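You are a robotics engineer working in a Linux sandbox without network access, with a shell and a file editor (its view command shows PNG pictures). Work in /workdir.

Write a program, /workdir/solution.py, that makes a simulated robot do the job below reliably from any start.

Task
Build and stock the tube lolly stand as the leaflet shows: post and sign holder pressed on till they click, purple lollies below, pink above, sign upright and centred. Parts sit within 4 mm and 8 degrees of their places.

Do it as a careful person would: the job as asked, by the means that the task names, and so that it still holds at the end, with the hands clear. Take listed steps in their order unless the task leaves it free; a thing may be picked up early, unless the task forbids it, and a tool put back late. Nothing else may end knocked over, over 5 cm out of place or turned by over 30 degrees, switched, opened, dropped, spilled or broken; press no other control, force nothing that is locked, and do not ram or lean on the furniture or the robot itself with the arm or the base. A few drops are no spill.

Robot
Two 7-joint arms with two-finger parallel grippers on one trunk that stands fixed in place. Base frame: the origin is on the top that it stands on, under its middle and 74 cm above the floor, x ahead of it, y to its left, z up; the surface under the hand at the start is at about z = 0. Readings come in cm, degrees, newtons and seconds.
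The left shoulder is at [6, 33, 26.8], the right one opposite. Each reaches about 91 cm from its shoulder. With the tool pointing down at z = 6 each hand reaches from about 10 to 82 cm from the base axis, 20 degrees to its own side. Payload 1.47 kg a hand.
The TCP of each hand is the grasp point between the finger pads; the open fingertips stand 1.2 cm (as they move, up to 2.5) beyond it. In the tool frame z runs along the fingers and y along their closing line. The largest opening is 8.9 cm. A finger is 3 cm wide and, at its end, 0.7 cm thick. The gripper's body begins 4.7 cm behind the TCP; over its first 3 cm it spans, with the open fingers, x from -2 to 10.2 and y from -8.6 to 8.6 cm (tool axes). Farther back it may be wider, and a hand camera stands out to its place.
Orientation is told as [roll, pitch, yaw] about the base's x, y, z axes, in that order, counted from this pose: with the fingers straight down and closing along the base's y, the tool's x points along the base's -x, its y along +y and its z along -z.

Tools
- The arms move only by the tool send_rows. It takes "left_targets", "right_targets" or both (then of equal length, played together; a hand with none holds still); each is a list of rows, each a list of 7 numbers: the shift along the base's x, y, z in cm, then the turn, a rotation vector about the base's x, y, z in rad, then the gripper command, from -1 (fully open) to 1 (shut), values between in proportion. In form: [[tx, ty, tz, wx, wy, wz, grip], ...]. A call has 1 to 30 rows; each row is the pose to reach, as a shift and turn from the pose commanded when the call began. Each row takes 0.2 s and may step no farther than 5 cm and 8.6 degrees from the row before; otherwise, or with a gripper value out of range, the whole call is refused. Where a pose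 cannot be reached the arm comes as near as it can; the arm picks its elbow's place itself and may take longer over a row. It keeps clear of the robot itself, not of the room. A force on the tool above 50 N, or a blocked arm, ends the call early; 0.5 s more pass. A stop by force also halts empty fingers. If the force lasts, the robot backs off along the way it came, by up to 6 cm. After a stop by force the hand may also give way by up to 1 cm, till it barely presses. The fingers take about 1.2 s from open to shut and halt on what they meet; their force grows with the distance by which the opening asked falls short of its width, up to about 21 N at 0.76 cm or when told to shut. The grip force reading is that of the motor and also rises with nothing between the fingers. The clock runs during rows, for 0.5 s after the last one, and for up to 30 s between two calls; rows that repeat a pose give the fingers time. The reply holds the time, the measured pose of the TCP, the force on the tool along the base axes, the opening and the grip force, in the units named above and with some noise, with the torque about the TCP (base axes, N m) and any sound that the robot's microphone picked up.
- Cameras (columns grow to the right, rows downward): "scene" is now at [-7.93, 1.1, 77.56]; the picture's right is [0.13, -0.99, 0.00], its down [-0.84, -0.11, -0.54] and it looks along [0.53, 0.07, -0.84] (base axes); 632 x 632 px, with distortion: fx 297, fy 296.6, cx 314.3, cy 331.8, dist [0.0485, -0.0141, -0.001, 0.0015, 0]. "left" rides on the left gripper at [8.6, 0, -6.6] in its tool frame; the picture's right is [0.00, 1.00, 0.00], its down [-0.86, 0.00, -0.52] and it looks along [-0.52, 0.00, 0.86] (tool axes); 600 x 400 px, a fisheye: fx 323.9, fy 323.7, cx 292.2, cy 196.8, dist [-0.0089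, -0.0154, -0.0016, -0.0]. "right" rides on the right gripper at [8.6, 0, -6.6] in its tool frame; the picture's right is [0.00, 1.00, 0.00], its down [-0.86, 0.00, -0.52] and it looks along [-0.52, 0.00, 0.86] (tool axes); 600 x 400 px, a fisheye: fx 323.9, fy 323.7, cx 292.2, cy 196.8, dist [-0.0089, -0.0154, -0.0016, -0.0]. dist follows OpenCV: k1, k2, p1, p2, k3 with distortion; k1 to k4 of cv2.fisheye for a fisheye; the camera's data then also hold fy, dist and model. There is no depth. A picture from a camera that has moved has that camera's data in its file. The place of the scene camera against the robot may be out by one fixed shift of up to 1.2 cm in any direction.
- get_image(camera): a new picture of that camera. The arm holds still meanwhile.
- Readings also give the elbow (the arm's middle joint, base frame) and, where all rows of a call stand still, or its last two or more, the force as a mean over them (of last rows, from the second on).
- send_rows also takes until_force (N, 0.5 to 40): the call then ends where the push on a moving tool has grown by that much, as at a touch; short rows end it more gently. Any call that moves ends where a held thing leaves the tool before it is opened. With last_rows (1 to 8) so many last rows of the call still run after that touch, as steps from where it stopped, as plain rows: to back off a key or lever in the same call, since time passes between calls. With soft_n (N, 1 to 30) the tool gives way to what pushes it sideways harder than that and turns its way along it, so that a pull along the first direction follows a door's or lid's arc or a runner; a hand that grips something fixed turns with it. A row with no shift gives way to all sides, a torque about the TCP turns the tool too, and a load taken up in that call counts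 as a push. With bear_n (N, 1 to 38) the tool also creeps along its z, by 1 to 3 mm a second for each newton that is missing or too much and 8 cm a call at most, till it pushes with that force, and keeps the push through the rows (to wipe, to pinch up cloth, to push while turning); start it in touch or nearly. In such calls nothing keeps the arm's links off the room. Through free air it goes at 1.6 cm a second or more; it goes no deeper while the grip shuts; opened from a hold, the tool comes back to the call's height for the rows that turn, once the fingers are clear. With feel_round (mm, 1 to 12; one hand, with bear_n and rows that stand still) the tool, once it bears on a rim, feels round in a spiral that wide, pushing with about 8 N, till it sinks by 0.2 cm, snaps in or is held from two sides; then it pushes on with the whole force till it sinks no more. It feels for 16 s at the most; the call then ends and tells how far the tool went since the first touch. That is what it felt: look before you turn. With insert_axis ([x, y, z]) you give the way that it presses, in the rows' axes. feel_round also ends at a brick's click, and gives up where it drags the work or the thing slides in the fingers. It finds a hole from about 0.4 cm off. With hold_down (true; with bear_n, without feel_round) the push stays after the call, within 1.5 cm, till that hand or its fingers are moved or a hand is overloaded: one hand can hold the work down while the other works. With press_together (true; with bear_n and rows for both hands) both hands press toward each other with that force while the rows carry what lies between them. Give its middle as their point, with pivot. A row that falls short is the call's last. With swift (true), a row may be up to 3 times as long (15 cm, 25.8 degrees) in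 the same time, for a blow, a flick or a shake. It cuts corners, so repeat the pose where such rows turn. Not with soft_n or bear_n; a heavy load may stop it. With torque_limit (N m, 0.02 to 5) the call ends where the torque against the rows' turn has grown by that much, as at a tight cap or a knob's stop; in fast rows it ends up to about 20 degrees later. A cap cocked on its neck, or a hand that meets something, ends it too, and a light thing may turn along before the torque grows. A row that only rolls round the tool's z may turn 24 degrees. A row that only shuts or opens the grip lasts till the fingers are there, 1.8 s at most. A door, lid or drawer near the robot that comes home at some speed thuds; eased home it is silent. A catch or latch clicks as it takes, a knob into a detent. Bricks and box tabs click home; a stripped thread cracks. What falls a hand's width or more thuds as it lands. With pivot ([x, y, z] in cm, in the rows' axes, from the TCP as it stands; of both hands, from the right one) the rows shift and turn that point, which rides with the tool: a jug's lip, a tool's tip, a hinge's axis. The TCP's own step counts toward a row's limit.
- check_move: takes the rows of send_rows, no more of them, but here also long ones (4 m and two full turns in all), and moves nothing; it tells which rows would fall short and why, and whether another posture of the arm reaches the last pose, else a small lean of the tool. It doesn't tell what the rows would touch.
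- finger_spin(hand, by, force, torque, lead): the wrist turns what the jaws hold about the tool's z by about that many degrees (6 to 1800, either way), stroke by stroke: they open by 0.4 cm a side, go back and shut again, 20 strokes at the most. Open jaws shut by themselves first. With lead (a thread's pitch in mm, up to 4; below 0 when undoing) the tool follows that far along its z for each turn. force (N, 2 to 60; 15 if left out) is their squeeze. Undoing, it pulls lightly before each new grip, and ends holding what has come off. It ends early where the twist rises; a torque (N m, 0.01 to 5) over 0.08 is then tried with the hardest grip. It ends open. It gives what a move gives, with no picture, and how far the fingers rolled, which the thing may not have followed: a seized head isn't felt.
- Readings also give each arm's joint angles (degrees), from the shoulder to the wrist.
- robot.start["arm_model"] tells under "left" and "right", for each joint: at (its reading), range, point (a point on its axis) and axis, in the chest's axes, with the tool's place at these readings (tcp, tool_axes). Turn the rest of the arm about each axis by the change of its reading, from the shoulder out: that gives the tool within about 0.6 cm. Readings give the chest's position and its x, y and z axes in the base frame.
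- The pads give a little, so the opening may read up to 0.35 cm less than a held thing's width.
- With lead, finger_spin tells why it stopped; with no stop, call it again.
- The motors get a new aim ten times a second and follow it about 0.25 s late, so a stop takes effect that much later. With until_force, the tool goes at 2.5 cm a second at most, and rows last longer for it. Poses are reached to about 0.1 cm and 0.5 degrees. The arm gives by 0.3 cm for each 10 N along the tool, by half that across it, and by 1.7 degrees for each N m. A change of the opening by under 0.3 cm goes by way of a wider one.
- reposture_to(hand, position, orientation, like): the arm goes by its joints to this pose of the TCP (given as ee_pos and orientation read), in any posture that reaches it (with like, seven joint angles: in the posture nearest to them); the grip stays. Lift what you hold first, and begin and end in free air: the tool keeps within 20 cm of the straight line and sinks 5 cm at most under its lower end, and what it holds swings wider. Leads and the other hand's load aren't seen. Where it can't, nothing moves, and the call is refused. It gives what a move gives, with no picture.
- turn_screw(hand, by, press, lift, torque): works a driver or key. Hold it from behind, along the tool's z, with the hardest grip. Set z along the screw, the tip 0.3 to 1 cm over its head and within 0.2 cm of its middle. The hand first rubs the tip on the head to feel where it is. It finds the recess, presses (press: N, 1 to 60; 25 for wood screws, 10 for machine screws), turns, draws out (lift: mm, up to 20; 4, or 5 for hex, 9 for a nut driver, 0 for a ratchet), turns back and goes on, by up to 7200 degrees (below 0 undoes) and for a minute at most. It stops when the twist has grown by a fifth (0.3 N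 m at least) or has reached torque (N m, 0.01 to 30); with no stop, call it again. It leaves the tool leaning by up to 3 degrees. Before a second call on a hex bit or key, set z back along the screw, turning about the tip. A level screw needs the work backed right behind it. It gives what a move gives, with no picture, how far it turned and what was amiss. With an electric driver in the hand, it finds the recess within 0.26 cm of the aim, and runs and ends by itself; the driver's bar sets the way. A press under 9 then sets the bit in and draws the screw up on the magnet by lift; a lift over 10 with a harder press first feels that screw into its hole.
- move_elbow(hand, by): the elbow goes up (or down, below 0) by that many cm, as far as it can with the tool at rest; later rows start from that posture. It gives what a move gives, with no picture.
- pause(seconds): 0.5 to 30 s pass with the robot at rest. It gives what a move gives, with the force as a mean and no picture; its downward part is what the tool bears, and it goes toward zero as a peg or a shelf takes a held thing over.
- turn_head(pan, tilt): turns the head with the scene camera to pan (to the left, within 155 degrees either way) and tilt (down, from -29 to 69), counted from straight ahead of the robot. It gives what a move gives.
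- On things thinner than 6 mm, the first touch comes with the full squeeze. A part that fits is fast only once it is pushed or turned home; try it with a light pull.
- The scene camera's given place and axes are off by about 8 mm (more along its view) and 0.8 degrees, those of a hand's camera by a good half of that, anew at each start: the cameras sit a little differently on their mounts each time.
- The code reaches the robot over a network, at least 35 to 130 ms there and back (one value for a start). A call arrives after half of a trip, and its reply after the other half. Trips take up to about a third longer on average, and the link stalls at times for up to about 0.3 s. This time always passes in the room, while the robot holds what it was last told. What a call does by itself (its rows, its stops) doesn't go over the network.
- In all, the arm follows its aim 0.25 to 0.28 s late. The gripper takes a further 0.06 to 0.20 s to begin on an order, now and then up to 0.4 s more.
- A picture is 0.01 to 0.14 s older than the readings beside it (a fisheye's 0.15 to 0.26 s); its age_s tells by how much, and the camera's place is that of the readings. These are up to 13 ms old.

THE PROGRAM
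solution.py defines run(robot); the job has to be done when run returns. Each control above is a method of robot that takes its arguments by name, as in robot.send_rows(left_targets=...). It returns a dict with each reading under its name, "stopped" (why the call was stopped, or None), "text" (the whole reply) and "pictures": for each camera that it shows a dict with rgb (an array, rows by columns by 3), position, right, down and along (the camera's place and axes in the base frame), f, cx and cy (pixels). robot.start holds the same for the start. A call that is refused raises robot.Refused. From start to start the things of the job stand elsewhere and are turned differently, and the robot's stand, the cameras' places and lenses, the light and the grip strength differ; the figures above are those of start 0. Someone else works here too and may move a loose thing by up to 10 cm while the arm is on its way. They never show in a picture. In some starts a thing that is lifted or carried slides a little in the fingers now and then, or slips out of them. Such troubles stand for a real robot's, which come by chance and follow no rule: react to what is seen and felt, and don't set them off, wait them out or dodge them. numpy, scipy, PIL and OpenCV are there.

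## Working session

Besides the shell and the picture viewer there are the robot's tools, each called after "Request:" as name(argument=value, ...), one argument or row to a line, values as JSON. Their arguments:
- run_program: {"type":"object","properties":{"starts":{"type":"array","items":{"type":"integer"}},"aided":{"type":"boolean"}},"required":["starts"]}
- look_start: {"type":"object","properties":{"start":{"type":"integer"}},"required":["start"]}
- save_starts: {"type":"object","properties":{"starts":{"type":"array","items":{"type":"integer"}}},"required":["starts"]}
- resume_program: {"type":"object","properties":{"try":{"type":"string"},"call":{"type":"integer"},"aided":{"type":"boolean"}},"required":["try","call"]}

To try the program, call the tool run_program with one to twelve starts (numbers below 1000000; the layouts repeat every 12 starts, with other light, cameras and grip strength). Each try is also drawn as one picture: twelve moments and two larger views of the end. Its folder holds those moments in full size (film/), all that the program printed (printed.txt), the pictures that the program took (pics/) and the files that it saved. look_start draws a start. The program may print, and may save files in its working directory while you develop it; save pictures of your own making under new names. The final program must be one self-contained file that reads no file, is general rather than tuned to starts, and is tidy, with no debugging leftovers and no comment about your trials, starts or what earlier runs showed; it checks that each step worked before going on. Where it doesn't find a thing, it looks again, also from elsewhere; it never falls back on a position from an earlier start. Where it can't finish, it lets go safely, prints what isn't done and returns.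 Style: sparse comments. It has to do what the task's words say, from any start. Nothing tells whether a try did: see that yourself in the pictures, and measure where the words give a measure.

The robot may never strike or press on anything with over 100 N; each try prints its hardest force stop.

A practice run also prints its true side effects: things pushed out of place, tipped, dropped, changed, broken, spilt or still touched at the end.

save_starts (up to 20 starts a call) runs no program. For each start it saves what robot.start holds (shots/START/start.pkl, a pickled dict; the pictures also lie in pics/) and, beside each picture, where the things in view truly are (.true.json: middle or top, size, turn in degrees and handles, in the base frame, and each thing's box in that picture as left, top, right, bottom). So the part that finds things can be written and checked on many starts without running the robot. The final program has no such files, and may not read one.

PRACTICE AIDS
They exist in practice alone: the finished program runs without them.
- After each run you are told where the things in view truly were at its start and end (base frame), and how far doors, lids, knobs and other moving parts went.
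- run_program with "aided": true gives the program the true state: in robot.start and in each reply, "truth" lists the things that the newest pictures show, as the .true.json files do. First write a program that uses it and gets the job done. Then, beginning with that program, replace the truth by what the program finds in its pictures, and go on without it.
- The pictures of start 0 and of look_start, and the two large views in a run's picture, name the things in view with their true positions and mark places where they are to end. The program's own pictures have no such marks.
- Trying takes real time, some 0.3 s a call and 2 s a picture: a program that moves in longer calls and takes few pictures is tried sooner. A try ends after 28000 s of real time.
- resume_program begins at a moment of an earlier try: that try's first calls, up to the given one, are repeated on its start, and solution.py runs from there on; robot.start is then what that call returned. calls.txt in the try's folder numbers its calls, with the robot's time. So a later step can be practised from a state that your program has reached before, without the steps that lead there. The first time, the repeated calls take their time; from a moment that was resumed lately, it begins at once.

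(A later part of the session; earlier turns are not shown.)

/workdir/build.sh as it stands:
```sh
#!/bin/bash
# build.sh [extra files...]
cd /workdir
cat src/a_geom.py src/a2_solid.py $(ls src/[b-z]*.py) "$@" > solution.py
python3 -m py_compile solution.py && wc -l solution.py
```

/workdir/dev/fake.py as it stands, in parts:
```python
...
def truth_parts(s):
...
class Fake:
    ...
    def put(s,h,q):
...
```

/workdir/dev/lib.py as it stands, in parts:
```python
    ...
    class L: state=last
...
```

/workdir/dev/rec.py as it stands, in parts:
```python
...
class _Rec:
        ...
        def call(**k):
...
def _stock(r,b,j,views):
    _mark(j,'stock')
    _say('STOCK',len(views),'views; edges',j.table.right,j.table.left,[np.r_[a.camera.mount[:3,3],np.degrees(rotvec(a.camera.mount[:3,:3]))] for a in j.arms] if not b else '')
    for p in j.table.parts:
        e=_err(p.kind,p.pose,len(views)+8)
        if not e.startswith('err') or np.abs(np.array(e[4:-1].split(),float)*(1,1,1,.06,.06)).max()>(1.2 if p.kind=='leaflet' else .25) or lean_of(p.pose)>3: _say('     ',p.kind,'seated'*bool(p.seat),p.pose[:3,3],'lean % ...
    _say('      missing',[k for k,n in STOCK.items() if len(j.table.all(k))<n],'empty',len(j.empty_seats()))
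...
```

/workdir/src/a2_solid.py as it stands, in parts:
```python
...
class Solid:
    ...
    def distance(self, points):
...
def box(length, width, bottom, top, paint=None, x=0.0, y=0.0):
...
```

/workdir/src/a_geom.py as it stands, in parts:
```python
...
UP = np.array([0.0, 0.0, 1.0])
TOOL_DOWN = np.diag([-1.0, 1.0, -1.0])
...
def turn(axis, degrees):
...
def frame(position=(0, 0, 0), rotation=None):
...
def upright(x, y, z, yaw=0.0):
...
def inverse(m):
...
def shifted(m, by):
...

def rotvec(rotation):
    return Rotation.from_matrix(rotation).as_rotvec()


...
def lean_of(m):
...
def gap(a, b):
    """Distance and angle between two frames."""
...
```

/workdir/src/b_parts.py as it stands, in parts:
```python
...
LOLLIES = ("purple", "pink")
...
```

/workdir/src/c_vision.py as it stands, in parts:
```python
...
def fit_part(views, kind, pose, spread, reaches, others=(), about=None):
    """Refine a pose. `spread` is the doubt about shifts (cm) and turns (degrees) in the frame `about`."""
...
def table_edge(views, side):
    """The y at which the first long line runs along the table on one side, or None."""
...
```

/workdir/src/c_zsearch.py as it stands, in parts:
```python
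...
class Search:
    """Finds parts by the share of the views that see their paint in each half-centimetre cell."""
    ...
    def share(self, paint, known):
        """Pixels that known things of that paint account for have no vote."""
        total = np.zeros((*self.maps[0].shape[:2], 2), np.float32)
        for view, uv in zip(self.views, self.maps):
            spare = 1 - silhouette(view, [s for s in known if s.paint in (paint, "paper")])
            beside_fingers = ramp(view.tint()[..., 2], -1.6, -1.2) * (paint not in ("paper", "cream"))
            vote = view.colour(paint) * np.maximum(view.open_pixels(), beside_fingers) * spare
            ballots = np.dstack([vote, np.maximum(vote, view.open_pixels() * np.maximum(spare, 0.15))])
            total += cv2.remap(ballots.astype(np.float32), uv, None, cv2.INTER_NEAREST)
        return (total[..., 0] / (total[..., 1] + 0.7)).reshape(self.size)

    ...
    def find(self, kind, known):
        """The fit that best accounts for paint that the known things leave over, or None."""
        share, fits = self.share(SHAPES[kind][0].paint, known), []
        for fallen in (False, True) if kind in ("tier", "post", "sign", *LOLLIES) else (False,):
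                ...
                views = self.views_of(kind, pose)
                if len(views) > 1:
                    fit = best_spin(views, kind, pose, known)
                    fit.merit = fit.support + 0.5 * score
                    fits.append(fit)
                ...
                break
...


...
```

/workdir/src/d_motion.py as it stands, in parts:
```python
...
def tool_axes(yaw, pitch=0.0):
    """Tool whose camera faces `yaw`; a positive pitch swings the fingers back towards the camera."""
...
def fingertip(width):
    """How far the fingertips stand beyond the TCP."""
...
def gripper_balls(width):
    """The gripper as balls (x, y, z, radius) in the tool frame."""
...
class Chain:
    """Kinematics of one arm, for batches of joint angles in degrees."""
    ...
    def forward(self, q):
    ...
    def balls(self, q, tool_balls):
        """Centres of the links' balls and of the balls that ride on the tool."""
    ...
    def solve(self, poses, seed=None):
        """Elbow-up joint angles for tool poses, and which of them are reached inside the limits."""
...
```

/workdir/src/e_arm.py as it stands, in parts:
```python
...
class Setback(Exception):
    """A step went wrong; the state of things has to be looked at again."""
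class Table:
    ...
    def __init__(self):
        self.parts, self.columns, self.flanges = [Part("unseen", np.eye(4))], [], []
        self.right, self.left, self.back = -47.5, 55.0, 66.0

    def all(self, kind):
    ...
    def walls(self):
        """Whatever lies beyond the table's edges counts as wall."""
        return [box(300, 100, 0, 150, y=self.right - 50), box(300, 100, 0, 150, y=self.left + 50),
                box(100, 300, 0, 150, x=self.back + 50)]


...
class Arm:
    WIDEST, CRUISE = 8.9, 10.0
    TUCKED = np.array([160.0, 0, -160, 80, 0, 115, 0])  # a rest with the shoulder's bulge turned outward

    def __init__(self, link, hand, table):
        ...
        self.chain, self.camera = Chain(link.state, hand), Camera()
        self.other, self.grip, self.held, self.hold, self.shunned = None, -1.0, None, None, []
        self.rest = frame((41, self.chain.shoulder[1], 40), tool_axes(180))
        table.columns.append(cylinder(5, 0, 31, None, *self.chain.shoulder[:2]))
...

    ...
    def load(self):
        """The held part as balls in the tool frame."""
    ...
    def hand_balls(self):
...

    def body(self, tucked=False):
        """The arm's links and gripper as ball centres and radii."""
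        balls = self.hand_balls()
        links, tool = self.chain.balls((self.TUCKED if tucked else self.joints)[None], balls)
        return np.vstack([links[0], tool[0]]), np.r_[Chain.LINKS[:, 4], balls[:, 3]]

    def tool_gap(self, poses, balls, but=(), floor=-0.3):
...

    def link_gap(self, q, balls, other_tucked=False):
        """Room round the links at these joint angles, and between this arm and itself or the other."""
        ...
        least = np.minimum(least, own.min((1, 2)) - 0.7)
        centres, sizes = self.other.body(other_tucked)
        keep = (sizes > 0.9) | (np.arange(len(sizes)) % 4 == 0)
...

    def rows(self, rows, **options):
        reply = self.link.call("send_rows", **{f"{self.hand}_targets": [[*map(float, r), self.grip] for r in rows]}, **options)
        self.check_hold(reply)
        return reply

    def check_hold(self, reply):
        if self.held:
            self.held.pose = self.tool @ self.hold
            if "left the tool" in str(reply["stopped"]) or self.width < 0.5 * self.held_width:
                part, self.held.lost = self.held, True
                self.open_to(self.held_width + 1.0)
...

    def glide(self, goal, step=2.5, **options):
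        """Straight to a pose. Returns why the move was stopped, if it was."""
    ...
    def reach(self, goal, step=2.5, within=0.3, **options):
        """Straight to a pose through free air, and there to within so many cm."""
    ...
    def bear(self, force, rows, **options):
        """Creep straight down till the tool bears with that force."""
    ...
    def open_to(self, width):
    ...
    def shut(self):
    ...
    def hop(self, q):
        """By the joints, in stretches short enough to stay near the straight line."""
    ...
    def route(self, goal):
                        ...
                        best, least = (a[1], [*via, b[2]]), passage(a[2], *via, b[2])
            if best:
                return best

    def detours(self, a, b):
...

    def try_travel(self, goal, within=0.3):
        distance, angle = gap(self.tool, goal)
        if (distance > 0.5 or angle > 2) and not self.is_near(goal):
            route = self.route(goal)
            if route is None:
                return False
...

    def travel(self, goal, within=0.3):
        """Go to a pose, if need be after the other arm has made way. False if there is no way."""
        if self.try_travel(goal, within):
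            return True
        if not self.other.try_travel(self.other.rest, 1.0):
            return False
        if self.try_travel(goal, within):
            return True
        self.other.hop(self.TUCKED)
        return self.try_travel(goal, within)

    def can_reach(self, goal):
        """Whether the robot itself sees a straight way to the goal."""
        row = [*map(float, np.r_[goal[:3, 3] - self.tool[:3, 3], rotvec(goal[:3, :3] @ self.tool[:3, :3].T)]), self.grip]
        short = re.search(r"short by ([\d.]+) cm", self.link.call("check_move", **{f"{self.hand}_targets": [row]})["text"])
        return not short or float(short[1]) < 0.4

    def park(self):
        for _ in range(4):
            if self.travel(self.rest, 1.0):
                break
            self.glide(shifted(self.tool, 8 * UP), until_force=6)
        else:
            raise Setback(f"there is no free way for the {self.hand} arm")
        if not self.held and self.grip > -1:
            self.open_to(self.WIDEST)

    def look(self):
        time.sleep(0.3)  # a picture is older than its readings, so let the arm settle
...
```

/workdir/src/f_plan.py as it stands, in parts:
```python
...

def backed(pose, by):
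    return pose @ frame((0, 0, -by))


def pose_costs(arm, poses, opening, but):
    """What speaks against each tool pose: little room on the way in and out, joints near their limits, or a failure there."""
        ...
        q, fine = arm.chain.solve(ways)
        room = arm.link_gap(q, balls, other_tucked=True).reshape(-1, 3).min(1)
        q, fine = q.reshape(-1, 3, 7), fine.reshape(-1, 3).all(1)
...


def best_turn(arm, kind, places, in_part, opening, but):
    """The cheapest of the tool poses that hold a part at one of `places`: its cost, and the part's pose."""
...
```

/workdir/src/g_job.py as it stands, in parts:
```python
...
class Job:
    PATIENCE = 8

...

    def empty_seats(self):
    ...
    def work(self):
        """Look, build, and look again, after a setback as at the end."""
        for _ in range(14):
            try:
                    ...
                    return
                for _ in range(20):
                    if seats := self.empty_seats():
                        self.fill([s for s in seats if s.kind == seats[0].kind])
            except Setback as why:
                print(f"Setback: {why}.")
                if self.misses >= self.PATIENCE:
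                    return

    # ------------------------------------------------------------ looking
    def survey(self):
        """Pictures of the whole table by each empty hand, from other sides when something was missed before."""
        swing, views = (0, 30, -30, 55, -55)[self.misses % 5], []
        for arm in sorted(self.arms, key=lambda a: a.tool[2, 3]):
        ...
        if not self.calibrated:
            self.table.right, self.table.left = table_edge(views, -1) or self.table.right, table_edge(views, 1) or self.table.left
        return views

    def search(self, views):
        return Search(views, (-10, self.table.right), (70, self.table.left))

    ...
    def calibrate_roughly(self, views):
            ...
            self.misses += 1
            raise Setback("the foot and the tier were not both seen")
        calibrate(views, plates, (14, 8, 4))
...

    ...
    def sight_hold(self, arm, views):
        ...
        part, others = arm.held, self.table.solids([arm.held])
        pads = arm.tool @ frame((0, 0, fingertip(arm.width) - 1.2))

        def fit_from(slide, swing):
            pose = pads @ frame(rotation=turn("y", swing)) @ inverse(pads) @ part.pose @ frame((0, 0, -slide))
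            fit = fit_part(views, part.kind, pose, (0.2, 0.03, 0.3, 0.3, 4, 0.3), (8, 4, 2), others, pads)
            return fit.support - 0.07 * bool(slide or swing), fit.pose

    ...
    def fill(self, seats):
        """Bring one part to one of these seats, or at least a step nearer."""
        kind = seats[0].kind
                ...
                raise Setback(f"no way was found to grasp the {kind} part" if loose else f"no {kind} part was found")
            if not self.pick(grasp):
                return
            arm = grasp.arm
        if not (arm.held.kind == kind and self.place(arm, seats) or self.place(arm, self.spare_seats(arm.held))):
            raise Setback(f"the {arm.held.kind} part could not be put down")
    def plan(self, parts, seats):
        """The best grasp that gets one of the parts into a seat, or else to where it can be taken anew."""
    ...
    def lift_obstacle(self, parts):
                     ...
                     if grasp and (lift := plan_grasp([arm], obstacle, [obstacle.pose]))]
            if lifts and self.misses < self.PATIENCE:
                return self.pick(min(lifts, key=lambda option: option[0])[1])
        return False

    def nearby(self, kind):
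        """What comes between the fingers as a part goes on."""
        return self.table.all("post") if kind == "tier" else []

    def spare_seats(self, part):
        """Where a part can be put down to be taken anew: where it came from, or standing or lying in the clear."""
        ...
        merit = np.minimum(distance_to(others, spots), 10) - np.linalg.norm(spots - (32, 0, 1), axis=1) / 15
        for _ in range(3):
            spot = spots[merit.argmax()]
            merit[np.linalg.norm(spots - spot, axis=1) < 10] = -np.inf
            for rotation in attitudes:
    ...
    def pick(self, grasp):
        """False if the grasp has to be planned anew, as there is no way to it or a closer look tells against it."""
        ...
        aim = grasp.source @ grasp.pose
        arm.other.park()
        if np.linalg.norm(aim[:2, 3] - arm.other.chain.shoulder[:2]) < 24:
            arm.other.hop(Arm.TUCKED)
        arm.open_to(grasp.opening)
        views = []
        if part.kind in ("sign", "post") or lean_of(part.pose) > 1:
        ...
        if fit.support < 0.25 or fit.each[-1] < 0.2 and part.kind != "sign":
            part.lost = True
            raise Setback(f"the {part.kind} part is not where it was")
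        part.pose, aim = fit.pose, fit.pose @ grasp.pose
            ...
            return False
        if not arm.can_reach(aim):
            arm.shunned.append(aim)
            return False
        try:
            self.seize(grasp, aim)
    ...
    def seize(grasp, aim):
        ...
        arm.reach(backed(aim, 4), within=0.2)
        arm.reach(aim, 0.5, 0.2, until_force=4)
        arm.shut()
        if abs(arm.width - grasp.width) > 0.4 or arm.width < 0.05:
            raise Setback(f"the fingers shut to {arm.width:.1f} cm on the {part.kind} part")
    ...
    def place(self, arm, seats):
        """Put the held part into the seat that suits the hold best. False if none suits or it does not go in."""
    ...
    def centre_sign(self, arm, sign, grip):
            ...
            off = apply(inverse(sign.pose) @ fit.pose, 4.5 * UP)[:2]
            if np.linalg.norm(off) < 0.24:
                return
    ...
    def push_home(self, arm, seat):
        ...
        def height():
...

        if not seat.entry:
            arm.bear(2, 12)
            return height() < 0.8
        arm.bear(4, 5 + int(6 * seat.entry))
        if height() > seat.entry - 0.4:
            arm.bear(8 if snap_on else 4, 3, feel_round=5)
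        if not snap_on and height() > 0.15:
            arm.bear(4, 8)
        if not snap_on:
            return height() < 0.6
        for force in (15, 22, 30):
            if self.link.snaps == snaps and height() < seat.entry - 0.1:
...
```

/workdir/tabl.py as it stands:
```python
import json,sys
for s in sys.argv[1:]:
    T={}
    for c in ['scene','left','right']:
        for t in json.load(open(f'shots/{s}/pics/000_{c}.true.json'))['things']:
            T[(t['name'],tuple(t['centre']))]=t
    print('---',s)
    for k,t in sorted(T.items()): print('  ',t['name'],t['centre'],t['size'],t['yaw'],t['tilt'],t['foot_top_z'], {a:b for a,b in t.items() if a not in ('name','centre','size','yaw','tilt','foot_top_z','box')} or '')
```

```bash
cd /workdir && sed -n 61,140p runs/020_start19/dev.txt | cut -c1-260; tail -25 dev/lib.py | cut -c1-220 | tail -12
```

```text
 298    picked False w 3.02
 298 PICK purple right [ 9.92 25.62  0.  ] lean 0 cost 17.1 pitch 60
 307    picked False w 3.71
 307 PICK purple left [ 9.91 25.69  0.  ] lean 0 cost 17.7 pitch 30
 317    picked False w 3.0
 317 PICK purple right [ 9.94 25.6   0.  ] lean 0 cost 21.1 pitch 30
 326    picked False w 3.05
 326 PICK purple right [ 9.92 25.66  0.  ] lean 0 cost 23.2 pitch 60
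 335    picked False w 3.73
 335 PICK purple left [ 9.9  25.72  0.  ] lean 0 cost 23.8 pitch 30
 345    picked False w 3.04
 345 PICK purple right [ 9.95 25.59  0.  ] lean 0 cost 27.0 pitch 30
 354    picked False w 3.0
 354 PICK purple right [ 9.92 25.67  0.  ] lean 0 cost 29.2 pitch 60
 363    picked False w 3.66
 363 PICK purple left [ 9.94 25.69  0.  ] lean 0 cost 29.6 pitch 30
 373    picked False w 3.04
 373 PICK purple right [ 9.92 25.61  0.  ] lean 0 cost 33.1 pitch 30
 382    picked False w 3.0
 382 PICK purple right [ 9.92 25.67  0.  ] lean 0 cost 35.2 pitch 60
 391    picked False w 3.69
 391 PICK purple left [ 9.91 25.69  0.  ] lean 0 cost 35.7 pitch 30
 401    picked False w 3.01
 401 PICK purple right [ 9.93 25.6   0.  ] lean 0 cost 39.1 pitch 30
 410    picked False w 2.96
 410 PICK purple right [ 9.92 25.62  0.  ] lean 0 cost 41.1 pitch 60
 419    picked False w 3.7
 419 PICK purple left [ 9.91 25.7   0.  ] lean 0 cost 41.7 pitch 30
 429    picked False w 3.0
 429 PICK purple right [ 9.93 25.58  0.  ] lean 0 cost 45.0 pitch 30
 438    picked False w 3.04
 438 PICK purple right [ 9.9  25.67  0.  ] lean 0 cost 47.3 pitch 60
 447    picked False w 3.73
 447 PICK purple left [ 9.9  25.68  0.  ] lean 0 cost 47.7 pitch 30
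 457    picked False w 2.94
 457 PICK purple right [ 9.96 25.59  0.  ] lean 0 cost 51.0 pitch 30
 466    picked False w 3.04
 503 STOCK 13 views; edges -52.0 66.0 
 503       post  [ 43.89 -24.56   1.18] lean 89 err[-0.04  0.03 -0.04 -0.12  0.43]
 503       holder  [11.2  -1.5   1.01] lean 81 err[-11.98  -6.22  -0.07 -36.5   -0.1 ]
 503       missing [] empty 9
 503 PICK purple right [ 9.89 25.67  0.  ] lean 0 cost 53.3 pitch 60
 511    picked False w 3.71
 511 PICK purple left [ 9.91 25.69  0.  ] lean 0 cost 53.7 pitch 30
 521    picked False w 2.99
 521 PICK purple right [ 9.92 25.6   0.  ] lean 0 cost 57.1 pitch 30
 530    picked False w 2.97
 530 PICK purple right [ 9.89 25.65  0.  ] lean 0 cost 59.3 pitch 60
 539    picked False w 3.69
 539 PICK purple left [ 9.92 25.71  0.  ] lean 0 cost 59.8 pitch 30
 549    picked False w 2.96
 549 PICK purple right [ 9.92 25.61  0.  ] lean 0 cost 63.2 pitch 30
 558    picked False w 3.04
 558 PICK purple right [ 9.93 25.64  0.  ] lean 0 cost 65.1 pitch 60
 567    picked False w 3.71
 567 PICK purple left [ 9.9  25.69  0.  ] lean 0 cost 65.8 pitch 30
 577    picked False w 2.98
 577 PICK purple right [ 9.94 25.6   0.  ] lean 0 cost 69.1 pitch 30
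 586    picked False w 3.03
 586 PICK purple right [ 9.91 25.65  0.  ] lean 0 cost 71.2 pitch 60
 595    picked False w 3.74
 595 PICK purple left [ 9.9 25.7  0. ] lean 0 cost 71.8 pitch 30
 605    picked False w 2.94
 605 PICK purple right [ 9.94 25.6   0.  ] lean 0 cost 75.0 pitch 30
 614    picked False w 3.11
 614 PICK purple right [ 9.92 25.65  0.  ] lean 0 cost 77.2 pitch 60
 623    picked False w 3.7
 623 PICK purple left [ 9.9  25.69  0.  ] lean 0 cost 77.8 pitch 30
 633    picked False w 2.98
 633 PICK purple right [ 9.92 25.59  0.  ] lean 0 cost 81.1 pitch 30
 642    picked False w 3.04
 642 PICK purple right [ 9.91 25.65  0.  ] lean 0 cost 83.2 pitch 60
 651    picked False w 3.77
 651 PICK purple left [ 9.93 25.67  0.  ] lean 0 cost 83.6 pitch 30
 661    picked False w 3.06
 661 PICK purple right [ 9.94 25.62  0.  ] lean 0 cost 87.1 pitch 30
 670    picked False w 3.0
 670 PICK purple right [ 9.89 25.68  0.  ] lean 0 cost 89.4 pitch 60
 679    picked False w 3.67
 679 PICK purple left [ 9.92 25.7   0.  ] lean 0 cost 89.7 pitch 30
    class L: state=last
    T=Table();A={h:Arm(L,h,T) for h in HANDS};A['left'].other,A['right'].other=A['right'],A['left'];time.sleep=lambda s:None
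    for i,(n,k,r) in enumerate(log):
        if isinstance(r,dict) and 'clock' in r: L.state=r
        if n=='get_image':
            f=next(F);n0+=1;h=k['camera']
            if n0>13 and not lo<=i<=hi: continue
            r['pictures'][h]['rgb']=cv2.imread(f)[...,::-1].copy();L.call=lambda *a,**k:r;A[h].camera=cams[h];v=A[h].look()
            v.hand=h;v.truth=r.get('truth');v.call=i;v.state=L.state;v.tool=A[h].tool
            if n0<=13: v.learn_table()
            if lo<=i<=hi: out.append(v)
    return out
```

```bash
cd /workdir && cat > /tmp/w.py <<'E'
exec(open('/workdir/dev/lib.py').read())
import sys,re
for s in sys.argv[2:]:
    run='%s_start%s'%(sys.argv[1],s)
    try: log=pickle.load(open('/workdir/runs/%s/log.pkl'%run,'rb'))
    except Exception: continue
    edge=float(re.search(r'edges (\S+)',open('/workdir/runs/%s/dev.txt'%run).read())[1])
    C=Chain(log[0][2],'right');last=log[0][2];out=[]
    for i,(n,k,r) in enumerate(log[1:],1):
        if not isinstance(r,dict) or 'clock' not in r: continue
        a,b=np.array(last['right_joint angles']),np.array(r['right_joint angles']);last=r
        if np.abs(a-b).max()<1: continue
        q=np.linspace(a,b,15);B=gripper_balls(8.9);L,T=C.balls(q,B)
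        g=np.c_[(L[:,4:,1]-Chain.LINKS[4:,4]),(T[:,:,1]-B[:,3]).min(1)]-edge
        j=np.unravel_index(g.argmin(),g.shape)
        gl=None
        if n=='reposture_to':
            L2,_=C.balls(np.linspace(a,k['like'],15),B);gl=(L2[:,4:,1]-Chain.LINKS[4:,4]).min()-edge
        out.append((g.min(),i,n[:4],j[1]+4,j[0],gl,abs(b[2])>100 or abs(a[2])>100))
    out=[o for o in out if not o[6]]
    out.sort();print(s,edge,' | '.join('%.1f #%d %s b%d t%d plan %s'%(o[0],o[1],o[2],o[3],o[4],o[5] and round(o[5],1)) for o in out[:4]))
E
python3 /tmp/w.py 020 12 13 14 15 17 18 19 20 21 22 23
```

```text
12 -52.0 0.4 #326 repo b9 t10 plan -0.2 | 0.5 #297 repo b9 t10 plan -0.2 | 1.9 #343 repo b9 t4 plan 1.9 | 2.2 #282 send b8 t14 plan None
13 -52.0 1.5 #534 send b8 t14 plan None | 1.5 #536 send b8 t0 plan None | 1.5 #308 send b8 t14 plan None | 1.5 #310 send b8 t0 plan None
14 -47.0 -1.6 #516 repo b9 t14 plan -5.3 | -1.6 #517 send b9 t0 plan None | -1.5 #874 repo b9 t14 plan -5.3 | -1.5 #875 send b9 t0 plan None
15 -57.0 2.0 #462 send b8 t0 plan None | 2.0 #452 send b8 t14 plan None | 2.0 #472 send b8 t14 plan None | 2.0 #476 send b8 t0 plan None
17 -52.0 0.5 #425 repo b9 t10 plan -0.1 | 2.9 #159 repo b8 t1 plan 2.9 | 3.0 #144 repo b8 t13 plan 3.2 | 3.0 #158 send b8 t14 plan None
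18 -52.0 0.3 #340 repo b9 t10 plan -0.3 | 2.1 #325 send b8 t14 plan None | 2.1 #326 repo b8 t0 plan 2.1 | 2.7 #85 repo b8 t14 plan 2.2
19 -52.0 -0.1 #271 send b19 t5 plan None | 0.5 #489 send b19 t5 plan None | 0.5 #709 send b19 t4 plan None | 0.5 #707 repo b19 t14 plan 6.5
20 -63.0 3.3 #178 repo b8 t0 plan 3.3 | 3.4 #166 send b8 t14 plan None | 4.1 #337 send b19 t11 plan None | 4.1 #338 send b19 t0 plan None
21 -55.5 3.0 #97 send b8 t14 plan None | 3.0 #98 repo b8 t0 plan 3.0 | 3.2 #85 repo b8 t14 plan 3.2 | 3.2 #86 send b8 t0 plan None
22 -52.5 2.9 #342 send b8 t14 plan None | 2.9 #343 repo b8 t0 plan 2.9 | 3.3 #334 repo b8 t14 plan 3.3 | 3.3 #337 send b8 t0 plan None
23 -51.5 -0.2 #218 repo b9 t10 plan -0.9 | -0.1 #330 repo b9 t10 plan -0.8 | 2.7 #283 repo b8 t14 plan 2.7 | 2.7 #284 send b8 t0 plan None
```

```bash
cd /workdir && python3 - <<'E'
import pickle,numpy as np
log=pickle.load(open('/workdir/runs/020_start19/log.pkl','rb'))
for i,(n,k,r) in enumerate(log[:330]):
    if n=='check_move' and 'short by' in r['text']: print(i,list(k),np.round(list(k.values())[0][0],2),r['text'][:420].replace('\n',' | '))
E
python3 tabl.py 7 | cut -c1-150; sed -n 1,200p dev/lib.py | grep -n "def state_at" -A 14 | cut -c1-220
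```

```text
289 ['left_targets'] [-1.57  2.99 -6.04 -0.    0.   -0.    0.32] left hand would fall short: row 1 (row 1: the arm would meet the robot's body; short by 0.4 cm and 0.0 degrees; no clear posture reaches the last pose from here; it does with the tool turned by [6.0, -11.0, -7.0] degrees about the base axes)
298 ['right_targets'] [-1.76  3.03 -6.08  0.   -0.    0.    0.32] right hand would fall short: row 1 (row 1: the arm would meet the robot's body; short by 0.4 cm and 0.0 degrees; no clear posture reaches the last pose from here; it does with the tool turned by [7.0, -11.0, -8.0] degrees about the base axes)
307 ['right_targets'] [-3.01  5.34 -3.53  0.   -0.    0.    0.16] right hand would fall short: row 1 (row 1: the arm would meet the robot's body; short by 0.7 cm and 0.0 degrees; no clear posture reaches the last pose from here)
317 ['left_targets'] [-1.75  2.87 -6.01 -0.    0.   -0.    0.32] left hand would fall short: row 1 (row 1: the arm would meet the robot's body; short by 0.4 cm and 0.0 degrees; no clear posture reaches the last pose from here; it does with the tool turned by [6.0, -11.0, -7.0] degrees about the base axes)
326 ['right_targets'] [-1.79  3.21 -5.97  0.01 -0.   -0.    0.32] right hand would fall short: row 1 (row 1: the arm would meet the robot's body; short by 0.7 cm and 0.0 degrees; no clear posture reaches the last pose from here; it does with the tool turned by [-5.0, -13.0, -5.0] degrees about the base axes)
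--- 7
   grape lolly tray [35.8, 39.4, 1.1] [13.5, 14.0, 2.2] -91.0 0 [0.0, 2.2] 
   leaflet [61.0, 4.2, 13.3] [42.0, 19.3, 26.5] -90.0 0 [0.0, 26.5] 
   pink tube lolly [14.9, -13.5, 4.0] [2.2, 2.2, 8.0] -56.0 0 [0.0, 8.0] 
   pink tube lolly [20.8, -11.9, 4.0] [2.2, 2.2, 8.0] 109.0 0 [0.0, 8.0] 
   pink tube lolly [27.2, 1.0, 4.0] [2.2, 2.2, 8.0] 80.0 0 [0.0, 8.0] 
   pink tube lolly [27.4, -12.5, 4.0] [2.2, 2.2, 8.0] -94.0 0 [0.0, 8.0] 
   purple tube lolly [9.9, 25.6, 4.0] [2.2, 2.2, 8.0] -162.0 0 [0.0, 8.0] 
   purple tube lolly [32.0, 54.0, 4.0] [2.2, 2.2, 8.0] -80.0 0 [0.0, 8.0] 
   purple tube lolly [39.2, 38.0, 4.4] [2.2, 2.2, 8.0] 35.0 0 [0.4, 8.4] 
   purple tube lolly [51.6, 37.8, 4.0] [2.2, 2.2, 8.0] 59.0 0 [0.0, 8.0] 
   sign holder [24.3, 8.5, 1.7] [4.0, 1.6, 7.8] -58.0 81 [-0.9, 4.3] 
   stand post [16.8, 20.1, 8.2] [2.7, 2.7, 14.7] -60.0 0 [0.8, 15.5] 
   stand sign [13.3, 2.7, 5.1] [11.0, 0.3, 9.0] -98.0 0 [0.6, 9.6] 
   strawberry lolly tray [33.0, -25.0, 1.1] [13.5, 14.0, 2.2] -90.0 0 [0.0, 2.2] 
   upper tier [38.0, 22.4, 1.2] [11.4, 11.4, 2.4] 177.0 0 [0.0, 2.4] 
   weighted stand foot [39.5, 4.4, 1.9] [17.2, 17.2, 3.8] -3.0 0 [0.0, 3.8] 
79:def state_at(run,call,log=None):
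80-    """views and table as the program had them at the first mark from this call on"""
81-    marks=pickle.load(open('/workdir/runs/%s/marks.pkl'%run,'rb'));m=next(m for m in marks if m[0]>=call)
82-    T=Table();T.parts=[Part(k,p) for k,p,s,l in m[2] if not l];cams={h:Camera() for h in HANDS}
83-    for h in HANDS: cams[h].mount=m[3][h][0]
84-    return m,T,cams
85-def runviews(run,cams,lo=0,hi=10**9):
86-    log=pickle.load(open('/workdir/runs/'+run+'/log.pkl','rb'));F=iter(picfiles(run));out=[];last=log[0][2];n0=0
87-    class L: state=last
88-    T=Table();A={h:Arm(L,h,T) for h in HANDS};A['left'].other,A['right'].other=A['right'],A['left'];time.sleep=lambda s:None
89-    for i,(n,k,r) in enumerate(log):
90-        if isinstance(r,dict) and 'clock' in r: L.state=r
91-        if n=='get_image':
92-            f=next(F);n0+=1;h=k['camera']
93-            if n0>13 and not lo<=i<=hi: continue
```

```bash
cd /workdir && grep -h -o "stopped[^']*" runs/020_start*/dev.txt | sed 's/[0-9.]\+/N/g' | sort | uniq -c | sort -rn | head -20; python3 - <<'E'
exec(open('/workdir/dev/lib.py').read())
st=pickle.load(open('/workdir/shots/2/start.pkl','rb'));C=Chain(st,'right')
print(C.forward(np.array([0.0, 0, 0, 80, 0, 115, 0]))[0]); 
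for y in (0,4,8):
    q=C.solve(frame((41,-33+y,40),tool_axes(180)))[0];L,_=C.balls(q,gripper_balls(8.9));print(y,q,(L[0,:,1]-Chain.LINKS[:,4]).min())
q=np.linspace([0.0, 0, 0, 80, 0, 115, 0],Arm.TUCKED,9);L,_=C.balls(q,gripper_balls(8.9));print((L[:,:,1]-Chain.LINKS[:,4]).min(1))
E
```

```text
     14 stopped (right hand): the arm was blocked (forearm on something outside); the commanded pose is now the measured one
     14 stopped (right hand): the arm was blocked (forearm on something outside)
      1 stopped on its way: stopped in row N (left hand): the force on the tool changed by as much as was asked; the commanded pose now lies on the row
      1 stopped (right hand): the held thing left the tool
      1 stopped (left hand): the held thing left the tool
[[  0.97  -0.    -0.26  44.59]
 [ -0.    -1.    -0.   -33.02]
 [ -0.26   0.    -0.97  43.87]
 [  0.     0.     0.     1.  ]]
0 [[  0.03 -22.94   0.   111.08   0.    91.85   0.02]] -45.51112767268655
4 [[  6.54 -22.51   0.   110.73   0.    91.77   6.54]] -45.89041725823064
8 [[ 12.9  -21.25   0.   109.7    0.    91.55  12.9 ]] -46.31161252440407
[-45.51 -45.51 -45.51 -45.51 -45.51 -45.51 -45.51 -45.51 -45.51]
```

```bash
cd /workdir && python3 - <<'E'
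import re
def sub(f,a,b,n=1):
    s=open(f).read(); assert s.count(a)>=1,(f,a); assert n==0 or s.count(a)==n,(f,a,s.count(a)); open(f,'w').write(s.replace(a,b))
A='src/e_arm.py'
sub(A,'''    TUCKED = np.array([160.0, 0, -160, 80, 0, 115, 0])  # a rest with the shoulder's bulge turned outward
''','''    # Two postures with the upper arm upright. In the second the shoulder's bulge is turned outward.
    ERECT, TUCKED = np.array([[0.0, 0, 0, 80, 0, 115, 0], [160, 0, -160, 80, 0, 115, 0]])
''')
sub(A,'''        self.other, self.grip, self.held, self.hold, self.shunned = None, -1.0, None, None, []
''','''        self.other, self.grip, self.held, self.hold, self.shunned, self.tucked = None, -1.0, None, None, [], False
''')
sub(A,'''    def body(self, tucked=False):
        """The arm's links and gripper as ball centres and radii."""
        balls = self.hand_balls()
        links, tool = self.chain.balls((self.TUCKED if tucked else self.joints)[None], balls)
        return np.vstack([links[0], tool[0]]), np.r_[Chain.LINKS[:, 4], balls[:, 3]]
''','''    def body(self, q=None):
        """The arm's links and gripper as ball centres and radii."""
        balls = self.hand_balls()
        links, tool = self.chain.balls((self.joints if q is None else q)[None], balls)
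        return np.vstack([links[0], tool[0]]), np.r_[Chain.LINKS[:, 4], balls[:, 3]]

    def wall_gaps(self, q=None):
        centres, radii = self.body(q)
        return np.array([(wall.distance(centres) - radii).min() for wall in self.table.walls()])

    def aside(self):
        """The posture that leaves the other arm most room and keeps off the walls."""
        return self.TUCKED if self.wall_gaps(self.TUCKED).min() > 3 else self.chain.solve(self.rest)[0][0]
''')
sub(A,'''    def link_gap(self, q, balls, other_tucked=False):''','''    def link_gap(self, q, balls, other_at=None):''')
sub(A,'''self.other.body(other_tucked)''','''self.other.body(other_at)''')
sub(A,'''        self.check_hold(reply)
''','''        self.heed(reply)
''',2)
sub(A,'''    def check_hold(self, reply):
        if self.held:''','''    def heed(self, reply):
        """Take note of a wall that is nearer than it looked, and of where the held part is."""
        if "something outside" in str(reply["stopped"]):
            self.table.bounds -= np.where(self.wall_gaps() < 3, 3, 0) * np.sign(self.table.bounds)
        if self.held:''')
sub(A,'''                part, self.held.lost = self.held, True''','''                part, self.held.lost = self.held, True''')
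sub(A,'''        self.right, self.left, self.back = -47.5, 55.0, 66.0
''','''        self.bounds = np.array([-47.5, 55.0, 66.0])  # y to the right, y to the left, x ahead
''')
sub(A,'''        return [box(300, 100, 0, 150, y=self.right - 50), box(300, 100, 0, 150, y=self.left + 50),
                box(100, 300, 0, 150, x=self.back + 50)]
''','''        right, left, back = self.bounds
        return [box(300, 100, 0, 150, y=right - 50), box(300, 100, 0, 150, y=left + 50), box(100, 300, 0, 150, x=back + 50)]
''')
sub(A,'''    def try_travel(self, goal, within=0.3):
        distance, angle''','''    def try_travel(self, goal, within=0.3):
        if self.tucked:
            self.tucked = False
            self.hop(self.ERECT)
        distance, angle''')
sub(A,'''        if self.try_travel(goal, within):
            return True
        if not self.other.try_travel(self.other.rest, 1.0):
            return False
        if self.try_travel(goal, within):
            return True
        self.other.hop(self.TUCKED)
        return self.try_travel(goal, within)

    def can_reach(self, goal):
        """Whether the robot itself sees a straight way to the goal."""
        row = [*map(float, np.r_[goal[:3, 3] - self.tool[:3, 3], rotvec(goal[:3, :3] @ self.tool[:3, :3].T)]), self.grip]
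        short = re.search(r"short by ([\\d.]+) cm", self.link.call("check_move", **{f"{self.hand}_targets": [row]})["text"])
        return not short or float(short[1]) < 0.4
''','''        if self.try_travel(goal, within):
            return True
        if self.other.tucked or not self.other.try_travel(self.other.rest, 1.0):
            return False
        return self.try_travel(goal, within) or self.other.tuck() and self.try_travel(goal, within)

    def tuck(self):
        if self.aside() is self.TUCKED and self.try_travel(self.chain.forward(self.ERECT)[0], 1.0):
            self.hop(self.ERECT)
            self.tucked = True
            self.hop(self.TUCKED)
        return self.tucked

    def make_way(self, goal):
        """Rest, and tucked if that gives the other arm room which it needs at its goal."""
        self.park()
        q, balls = self.other.chain.solve([goal, backed(goal, 7), shifted(goal, 7 * UP)])[0], self.other.hand_balls()
        if self.other.link_gap(q, balls).min() < min(2.0, self.other.link_gap(q, balls, self.aside()).min() - 0.3):
            self.tuck()

    def shortfall(self, goal):
        """By how much the robot itself expects to fall short on the straight way to the goal."""
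        row = [*map(float, np.r_[goal[:3, 3] - self.tool[:3, 3], rotvec(goal[:3, :3] @ self.tool[:3, :3].T)]), self.grip]
        short = re.search(r"short by ([\\d.]+) cm", self.link.call("check_move", **{f"{self.hand}_targets": [row]})["text"])
        return float(short[1]) if short else 0.0
''')
P='src/f_plan.py'
sub(P,'''def backed(pose, by):
    return pose @ frame((0, 0, -by))


''','')
sub('src/a_geom.py','''def rotvec(rotation):''','''def backed(m, by):
    return m @ frame((0, 0, -by))


def rotvec(rotation):''')
sub(P,'arm.link_gap(q, balls, other_tucked=True)','arm.link_gap(q, balls, arm.other.aside())')
G='src/g_job.py'
sub(G,'''            self.table.right, self.table.left = table_edge(views, -1) or self.table.right, table_edge(views, 1) or self.table.left
''','''            self.table.bounds[:2] = [table_edge(views, side) or bound for side, bound in zip((-1, 1), self.table.bounds)]
''')
sub(G,'''Search(views, (-10, self.table.right), (70, self.table.left))''','''Search(views, (-10, self.table.bounds[0]), (70, self.table.bounds[1]))''')
sub(G,'''        arm.other.park()
        if np.linalg.norm(aim[:2, 3] - arm.other.chain.shoulder[:2]) < 24:
            arm.other.hop(Arm.TUCKED)
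        arm.open_to(grasp.opening)
''','''        arm.other.make_way(aim)
        arm.open_to(grasp.opening)
''')
sub(G,'''        if not arm.can_reach(aim):
            arm.shunned.append(aim)
            return False
''','''        short = arm.shortfall(aim)
        if short > (0.8 if part.kind in LOLLIES and lean_of(part.pose) < 30 else 0.3):
            arm.shunned.append(aim)
            return False
        aim = backed(aim, 1.2 * short)
''')
sub(G,'''            if not self.pick(grasp):
                return
''','''            if not self.pick(grasp):
                self.misses += 0.5
                return
''')
sub(G,'''            part.lost = True
            raise Setback(f"the {part.kind} part is not where it was")''','''            part.lost, self.misses = True, self.misses + 1
            raise Setback(f"the {part.kind} part is not where it was")''')
sub(G,'''(0, 30, -30, 55, -55)[self.misses % 5]''','''(0, 30, -30, 55, -55)[int(self.misses) % 5]''')
sub(G,'''            if lifts and self.misses < self.PATIENCE:
                return self.pick(min(lifts, key=lambda option: option[0])[1])
        return False
''','''            if lifts and self.misses < self.PATIENCE:
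                lift = min(lifts, key=lambda option: option[0])[1]
                lifted = self.pick(lift)
                lift.arm.park()
                return lifted
        return False
''')
Z='src/c_zsearch.py'
sub(Z,'''if s.paint in (paint, "paper")])''','''if s.paint in (paint, "paper", None if paint == "cream" else paint)])''')
sub(Z,'''fit.merit = fit.support + 0.5 * score''','''fit.merit = fit.agreeing / (fit.count + 60) + 0.5 * score''')
sub('dev/rec.py','j.table.right,j.table.left','j.table.bounds')
E
grep -n "shunned\|misses" src/g_job.py
```

```text
41:        self.link, self.table, self.calibrated, self.misses, self.homes = Link(robot), Table(), False, 0, {}
61:                if self.misses >= self.PATIENCE:
68:        swing, views = (0, 30, -30, 55, -55)[int(self.misses) % 5], []
138:            self.misses += 1
203:                self.misses += 0.5
216:            self.misses += direct and not best
217:            if best or self.misses >= self.PATIENCE:
231:            if lifts and self.misses < self.PATIENCE:
273:            arm.shunned.append(aim)
280:            part.lost, self.misses = True, self.misses + 1
287:            arm.shunned.append(aim)
293:            arm.shunned.append(aim)
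328:            arm.shunned.append(aim(0))
```

```bash
cd /workdir && cat > /tmp/sub.py <<'E'
def sub(f,a,b,n=1):
    s=open(f).read(); assert s.count(a)>=1,(f,a); assert n==0 or s.count(a)==n,(f,a,s.count(a)); open(f,'w').write(s.replace(a,b))
A='src/e_arm.py';P='src/f_plan.py';G='src/g_job.py';Z='src/c_zsearch.py';V='src/c_vision.py'
E
python3 - <<'E'
exec(open('/tmp/sub.py').read())
sub(G,'''                for _ in range(20):
                    if seats := self.empty_seats():
                        self.fill([s for s in seats if s.kind == seats[0].kind])
            except Setback as why:
                print(f"Setback: {why}.")
                if self.misses >= self.PATIENCE:
                    return
''','''                while self.misses < self.PATIENCE and (seats := self.empty_seats()):
                    filled = self.fill([s for s in seats if s.kind == seats[0].kind])
                    self.misses = 0 if filled else self.misses + 1
            except Setback as why:
                print(f"Setback: {why}.")
                self.misses += 1
            if self.misses >= self.PATIENCE:
                return
''')
sub(G,'PATIENCE = 8','PATIENCE = 10  # failed tries at one part')
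sub(G,'for _ in range(14):','for _ in range(24):')
sub(G,'''(0, 30, -30, 55, -55)[int(self.misses) % 5]''','''(0, 0, 30, -30, 55, -55)[self.misses % 6]''')
sub(G,'''            self.misses += 1
            raise Setback("the foot and''','''            raise Setback("the foot and''')
sub(G,'''            part.lost, self.misses = True, self.misses + 1
''','''            part.lost = True
''')
sub(G,'''        """Bring one part to one of these seats, or at least a step nearer."""''','''        """Bring one part to one of these seats. False if it only came a step nearer."""''')
sub(G,'''                self.misses += 0.5
                return
            arm = grasp.arm
        if not (arm.held.kind == kind and self.place(arm, seats) or self.place(arm, self.spare_seats(arm.held))):
            raise Setback(f"the {arm.held.kind} part could not be put down")
''','''                return False
            arm = grasp.arm
        if arm.held.kind == kind and self.place(arm, seats):
            return True
        if not self.place(arm, self.spare_seats(arm.held)):
            raise Setback(f"the {arm.held.kind} part could not be put down")
        return False
''')
sub(G,'''            self.misses += direct and not best
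            if best or self.misses >= self.PATIENCE:
                break
''','''            if best:
                break
''')
sub(G,'if lifts and self.misses < self.PATIENCE:','if lifts:')
sub(G,'''        pads = arm.tool @ frame((0, 0, fingertip(arm.width) - 1.2))

        def fit_from(slide, swing):
            pose = pads @ frame(rotation=turn("y", swing)) @ inverse(pads) @ part.pose @ frame((0, 0, -slide))
            fit = fit_part(views, part.kind, pose, (0.2, 0.03, 0.3, 0.3, 4, 0.3), (8, 4, 2), others, pads)
''','''        pads, across = arm.tool @ frame((0, 0, fingertip(arm.width) - 1.2)), 0.2
        if part.kind in LOLLIES and lean_of(part.pose) < 30:
            pads, across = frame(pads[:3, 3], part.pose[:3, :3]), 0.06

        def fit_from(slide, swing):
            pose = pads @ frame(rotation=turn("y", swing)) @ inverse(pads) @ part.pose @ frame((0, 0, -slide))
            fit = fit_part(views, part.kind, pose, (across, 0.03, 0.3, 0.3, 4, 0.3), (8, 4, 2), others, pads)
''')
sub(G,'''        arm.reach(aim, 0.5, 0.2, until_force=4)
        arm.shut()
        if abs''','''        if not arm.glide(aim, 0.5, until_force=4):
            arm.reach(aim, 0.5, 0.2, until_force=4)
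        elif gap(arm.tool, aim)[0] < 0.5:
            arm.glide(backed(arm.tool, 0.15))
        else:
            raise Setback(f"the fingers met something on their way to the {part.kind} part")
        arm.shut()
        if abs''')
sub(G,'''        for _ in range(3):
            views = []
            for side in (-40, 40):''','''        for _ in range(2):
            views = []
            for side in (-40, 40):''')
sub(G,'''if np.linalg.norm(off) < 0.24:''','''if np.linalg.norm(off * (1, 0.7)) < 0.22:''')
sub(G,'''        if not seat.entry:
            arm.bear(2, 12)
            return height() < 0.8
        arm.bear(4, 5 + int(6 * seat.entry))
        if height() > seat.entry - 0.4:
            arm.bear(8 if snap_on else 4, 3, feel_round=5)
        if not snap_on and height() > 0.15:
            arm.bear(4, 8)
        if not snap_on:
            return height() < 0.6
''','''        def sink(rows):
            before = height()
            arm.bear(4, rows)
            if 0.15 < height() < before - 0.1:
                sink(8)

        if not seat.entry:
            arm.bear(2, 12)
            return height() < 0.8
        sink(5 + int(6 * seat.entry))
        if height() > (seat.entry - 0.5 if snap_on else 0.45):
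            arm.bear(8 if snap_on else 4, 3, feel_round=5)
            sink(8)
        if not snap_on:
            return height() < 0.6
''')
E
sed -n 50,70p src/g_job.py; sed -n 190,240p src/g_job.py
```

```text
        """Look, build, and look again, after a setback as at the end."""
        for _ in range(24):
            try:
                self.take_stock(self.survey())
                if not self.empty_seats():
                    return
                while self.misses < self.PATIENCE and (seats := self.empty_seats()):
                    filled = self.fill([s for s in seats if s.kind == seats[0].kind])
                    self.misses = 0 if filled else self.misses + 1
            except Setback as why:
                print(f"Setback: {why}.")
                self.misses += 1
            if self.misses >= self.PATIENCE:
                return

    # ------------------------------------------------------------ looking

    def survey(self):
        """Pictures of the whole table by each empty hand, from other sides when something was missed before."""
        swing, views = (0, 0, 30, -30, 55, -55)[self.misses % 6], []
        for arm in sorted(self.arms, key=lambda a: a.tool[2, 3]):
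                   yaw, pitch, 22 + far) for yaw in range(0, 360, 15) for pitch in (0, -15, -25) for far in (0, 6, 12)]
        return any(arm.other.try_travel(pose, 1.0) for pose in choose_viewpoint(arm.other, spot, wishes, [arm.held]))

    # ------------------------------------------------------------ handling

    def fill(self, seats):
        """Bring one part to one of these seats. False if it only came a step nearer."""
        kind = seats[0].kind
        arm = min((a for a in self.arms if a.held), key=lambda a: a.held.kind != kind, default=None)
        if not arm:
            loose = [p for p in self.table.all(kind) if not p.seat]
            grasp = self.plan(loose, seats) or self.lift_obstacle(loose) and self.plan(loose, seats)
            if not grasp:
                raise Setback(f"no way was found to grasp the {kind} part" if loose else f"no {kind} part was found")
            if not self.pick(grasp):
                return False
            arm = grasp.arm
        if arm.held.kind == kind and self.place(arm, seats):
            return True
        if not self.place(arm, self.spare_seats(arm.held)):
            raise Setback(f"the {arm.held.kind} part could not be put down")
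        return False

    def plan(self, parts, seats):
        """The best grasp that gets one of the parts into a seat, or else to where it can be taken anew."""
        arms, best = [a for a in self.arms if not a.held], None
        for direct in (True, False):
            for part in parts:
                if goals := [s.pose for s in (seats if direct else self.spare_seats(part))]:
                    best = plan_grasp(arms, part, goals, self.nearby(part.kind), best.total if best else np.inf) or best
            if best:
                break
        return best

    def lift_obstacle(self, parts):
        """One hand lifts a loose neighbour that leaves the other no room to grasp."""
        loose = [p for p in self.table.parts if p.kind in GRIPS and not p.seat and not p.lost]
        pairs = [(gap(part.pose, obstacle.pose)[0], part, obstacle) for part in parts for obstacle in loose if obstacle is not part]
        for _, part, obstacle in sorted(pairs, key=lambda p: p[0])[:4]:
            obstacle.lost = True
            freed = [plan_grasp([arm.other], part, [part.pose]) for arm in self.arms]
            obstacle.lost = False
            lifts = [(lift.total + grasp.total, lift) for arm, grasp in zip(self.arms, freed)
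                     if grasp and (lift := plan_grasp([arm], obstacle, [obstacle.pose]))]
            if lifts:
                lift = min(lifts, key=lambda option: option[0])[1]
                lifted = self.pick(lift)
                lift.arm.park()
                return lifted
        return False
```

```bash
cd /workdir && cat > dev/t1.py <<'E'
exec(open('/workdir/dev/lib.py').read());exec(open('/workdir/dev/fake.py').read())
import sys
EDGE={0:-52,1:-52,2:-47,3:-57,4:-52,5:-52,6:-52,7:-52,8:-63,9:-55.5,10:-52.5,11:-51.5}
def mkjob(s):
    R=Fake(s);J=Job(R);J.table.parts=truth_parts(s);J.table.bounds[:2]=EDGE[s],62
    for a in J.arms: R.put(a.hand,a.chain.solve(a.rest)[0][0]);J.link.state=R.st
    return R,J
def show(g): return '%s %s %s cost %.1f pitch %.0f w %.1f'%(g.kind,g.source[:3,3],g.arm.hand,g.total,lean_of(g.pose@frame(rotation=TOOL_DOWN)),g.width)
def step(R,J,loose,seats,say=print):
    for i in range(4):
        t=time.time();g=J.plan(loose,seats)
        if not g: say('  NO PLAN',loose[0].kind,[p.pose[:3,3] for p in loose],'%.0fs'%(time.time()-t));return False
        a,part=g.arm,g.part;R.put(a.hand,a.chain.solve(a.rest)[0][0]);J.link.state=R.st;a.tucked=False
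        a.other.make_way(g.source@g.pose);a.open_to(g.opening);tk=a.other.tucked
        if not a.travel(backed(g.source@g.pose,7)): a.shunned.append(g.source@g.pose);say('  no route',show(g));continue
        for S in (seats,None):
            S=S or J.spare_seats(part)
            c,pose,seat=min([(*best_turn(a,part.kind,[s.pose],g.pose,g.width+.8,[part,*J.nearby(part.kind)]),s) for s in S],key=lambda c:c[0])
            if np.isfinite(c): break
        if g.total>5 or S is not seats or i or tk or a.other.tucked: say('  ',show(g),'tuck'*tk,'late tuck'*(a.other.tucked and not tk),'direct' if S is seats else 'restage %s lean %.0f'%(pose[:3,3],lean_of(pose)),'%.0fs'%(time.time()-t))
        part.pose=pose
        if S is seats: part.seat=seat;return True
    return False
if __name__=='__main__':
  for s in map(int,sys.argv[1:]):
    R,J=mkjob(s);print('--',s)
    while seats:=J.empty_seats():
        seats=[x for x in seats if x.kind==seats[0].kind];loose=[p for p in J.table.all(seats[0].kind) if not p.seat]
        if not step(R,J,loose,seats): loose[0].pose,loose[0].seat=seats[0].pose,seats[0]
E
echo "_LIMIT=1000" > /tmp/lim.py; ./build.sh dev/rec.py /tmp/lim.py; (timeout 560 python3 dev/t1.py 0 1 2 3 4 5 > /tmp/a.txt 2>&1 &  timeout 560 python3 dev/t1.py 6 7 8 9 10 11 > /tmp/b.txt 2>&1; wait); cat /tmp/a.txt /tmp/b.txt
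```

```text
1854 solution.py
-- 0
   pink [ 14.6 -18.    0. ] left cost 3.5 pitch 0 w 2.1 tuck  direct 7s
   pink [ 20.2 -16.9   0. ] left cost 4.5 pitch 0 w 2.1 tuck  direct 6s
-- 1
   holder [23.87 -0.11  0.94] left cost 11.0 pitch 90 w 1.3   restage [27.93 18.42  0.8 ] lean 90 105s
   holder [27.93 18.42  0.8 ] left cost 4.6 pitch 60 w 4.0   direct 2s
-- 2
   purple [12.8 24.4  0. ] left cost 7.5 pitch 30 w 2.1   direct 5s
   tier [24.6 28.4  0. ] left cost 5.3 pitch 30 w 2.0   direct 2s
-- 3
   purple [15.2 13.3  0. ] right cost 2.1 pitch 0 w 2.1 tuck  direct 2s
   sign [ 16.3 -14.7   0.6] left cost 1.6 pitch 0 w 0.3 tuck  direct 1s
-- 4
   pink [  6.3 -22.3   0. ] left cost 9.7 pitch 30 w 2.1 tuck  direct 6s
-- 5
-- 6
   purple [13.2 25.9  0. ] left cost 8.9 pitch 30 w 2.1   direct 5s
-- 7
  NO PLAN purple [array([ 9.9, 25.6,  0. ])] 9s
   holder [26.34  5.23  1.09] right cost 6.7 pitch 60 w 1.4 tuck  direct 7s
   pink [ 14.9 -13.5   0. ] left cost 2.5 pitch 0 w 2.1 tuck  direct 3s
-- 8
   tier [13.4 19.2  0. ] right cost 3.0 pitch 0 w 2.0 tuck  direct 1s
-- 9
   purple [ 8.1 43.8  0. ] left cost 6.2 pitch 30 w 2.1   direct 6s
   pink [  4.7 -15.8   0. ] left cost 4.2 pitch 0 w 2.1 tuck  direct 5s
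-- 10
   holder [13.7 18.4  0. ] right cost 2.6 pitch 0 w 1.4 tuck  direct 1s
-- 11
   pink [ 14.6 -19.5   0. ] left cost 3.6 pitch 0 w 2.1 tuck  direct 4s
```

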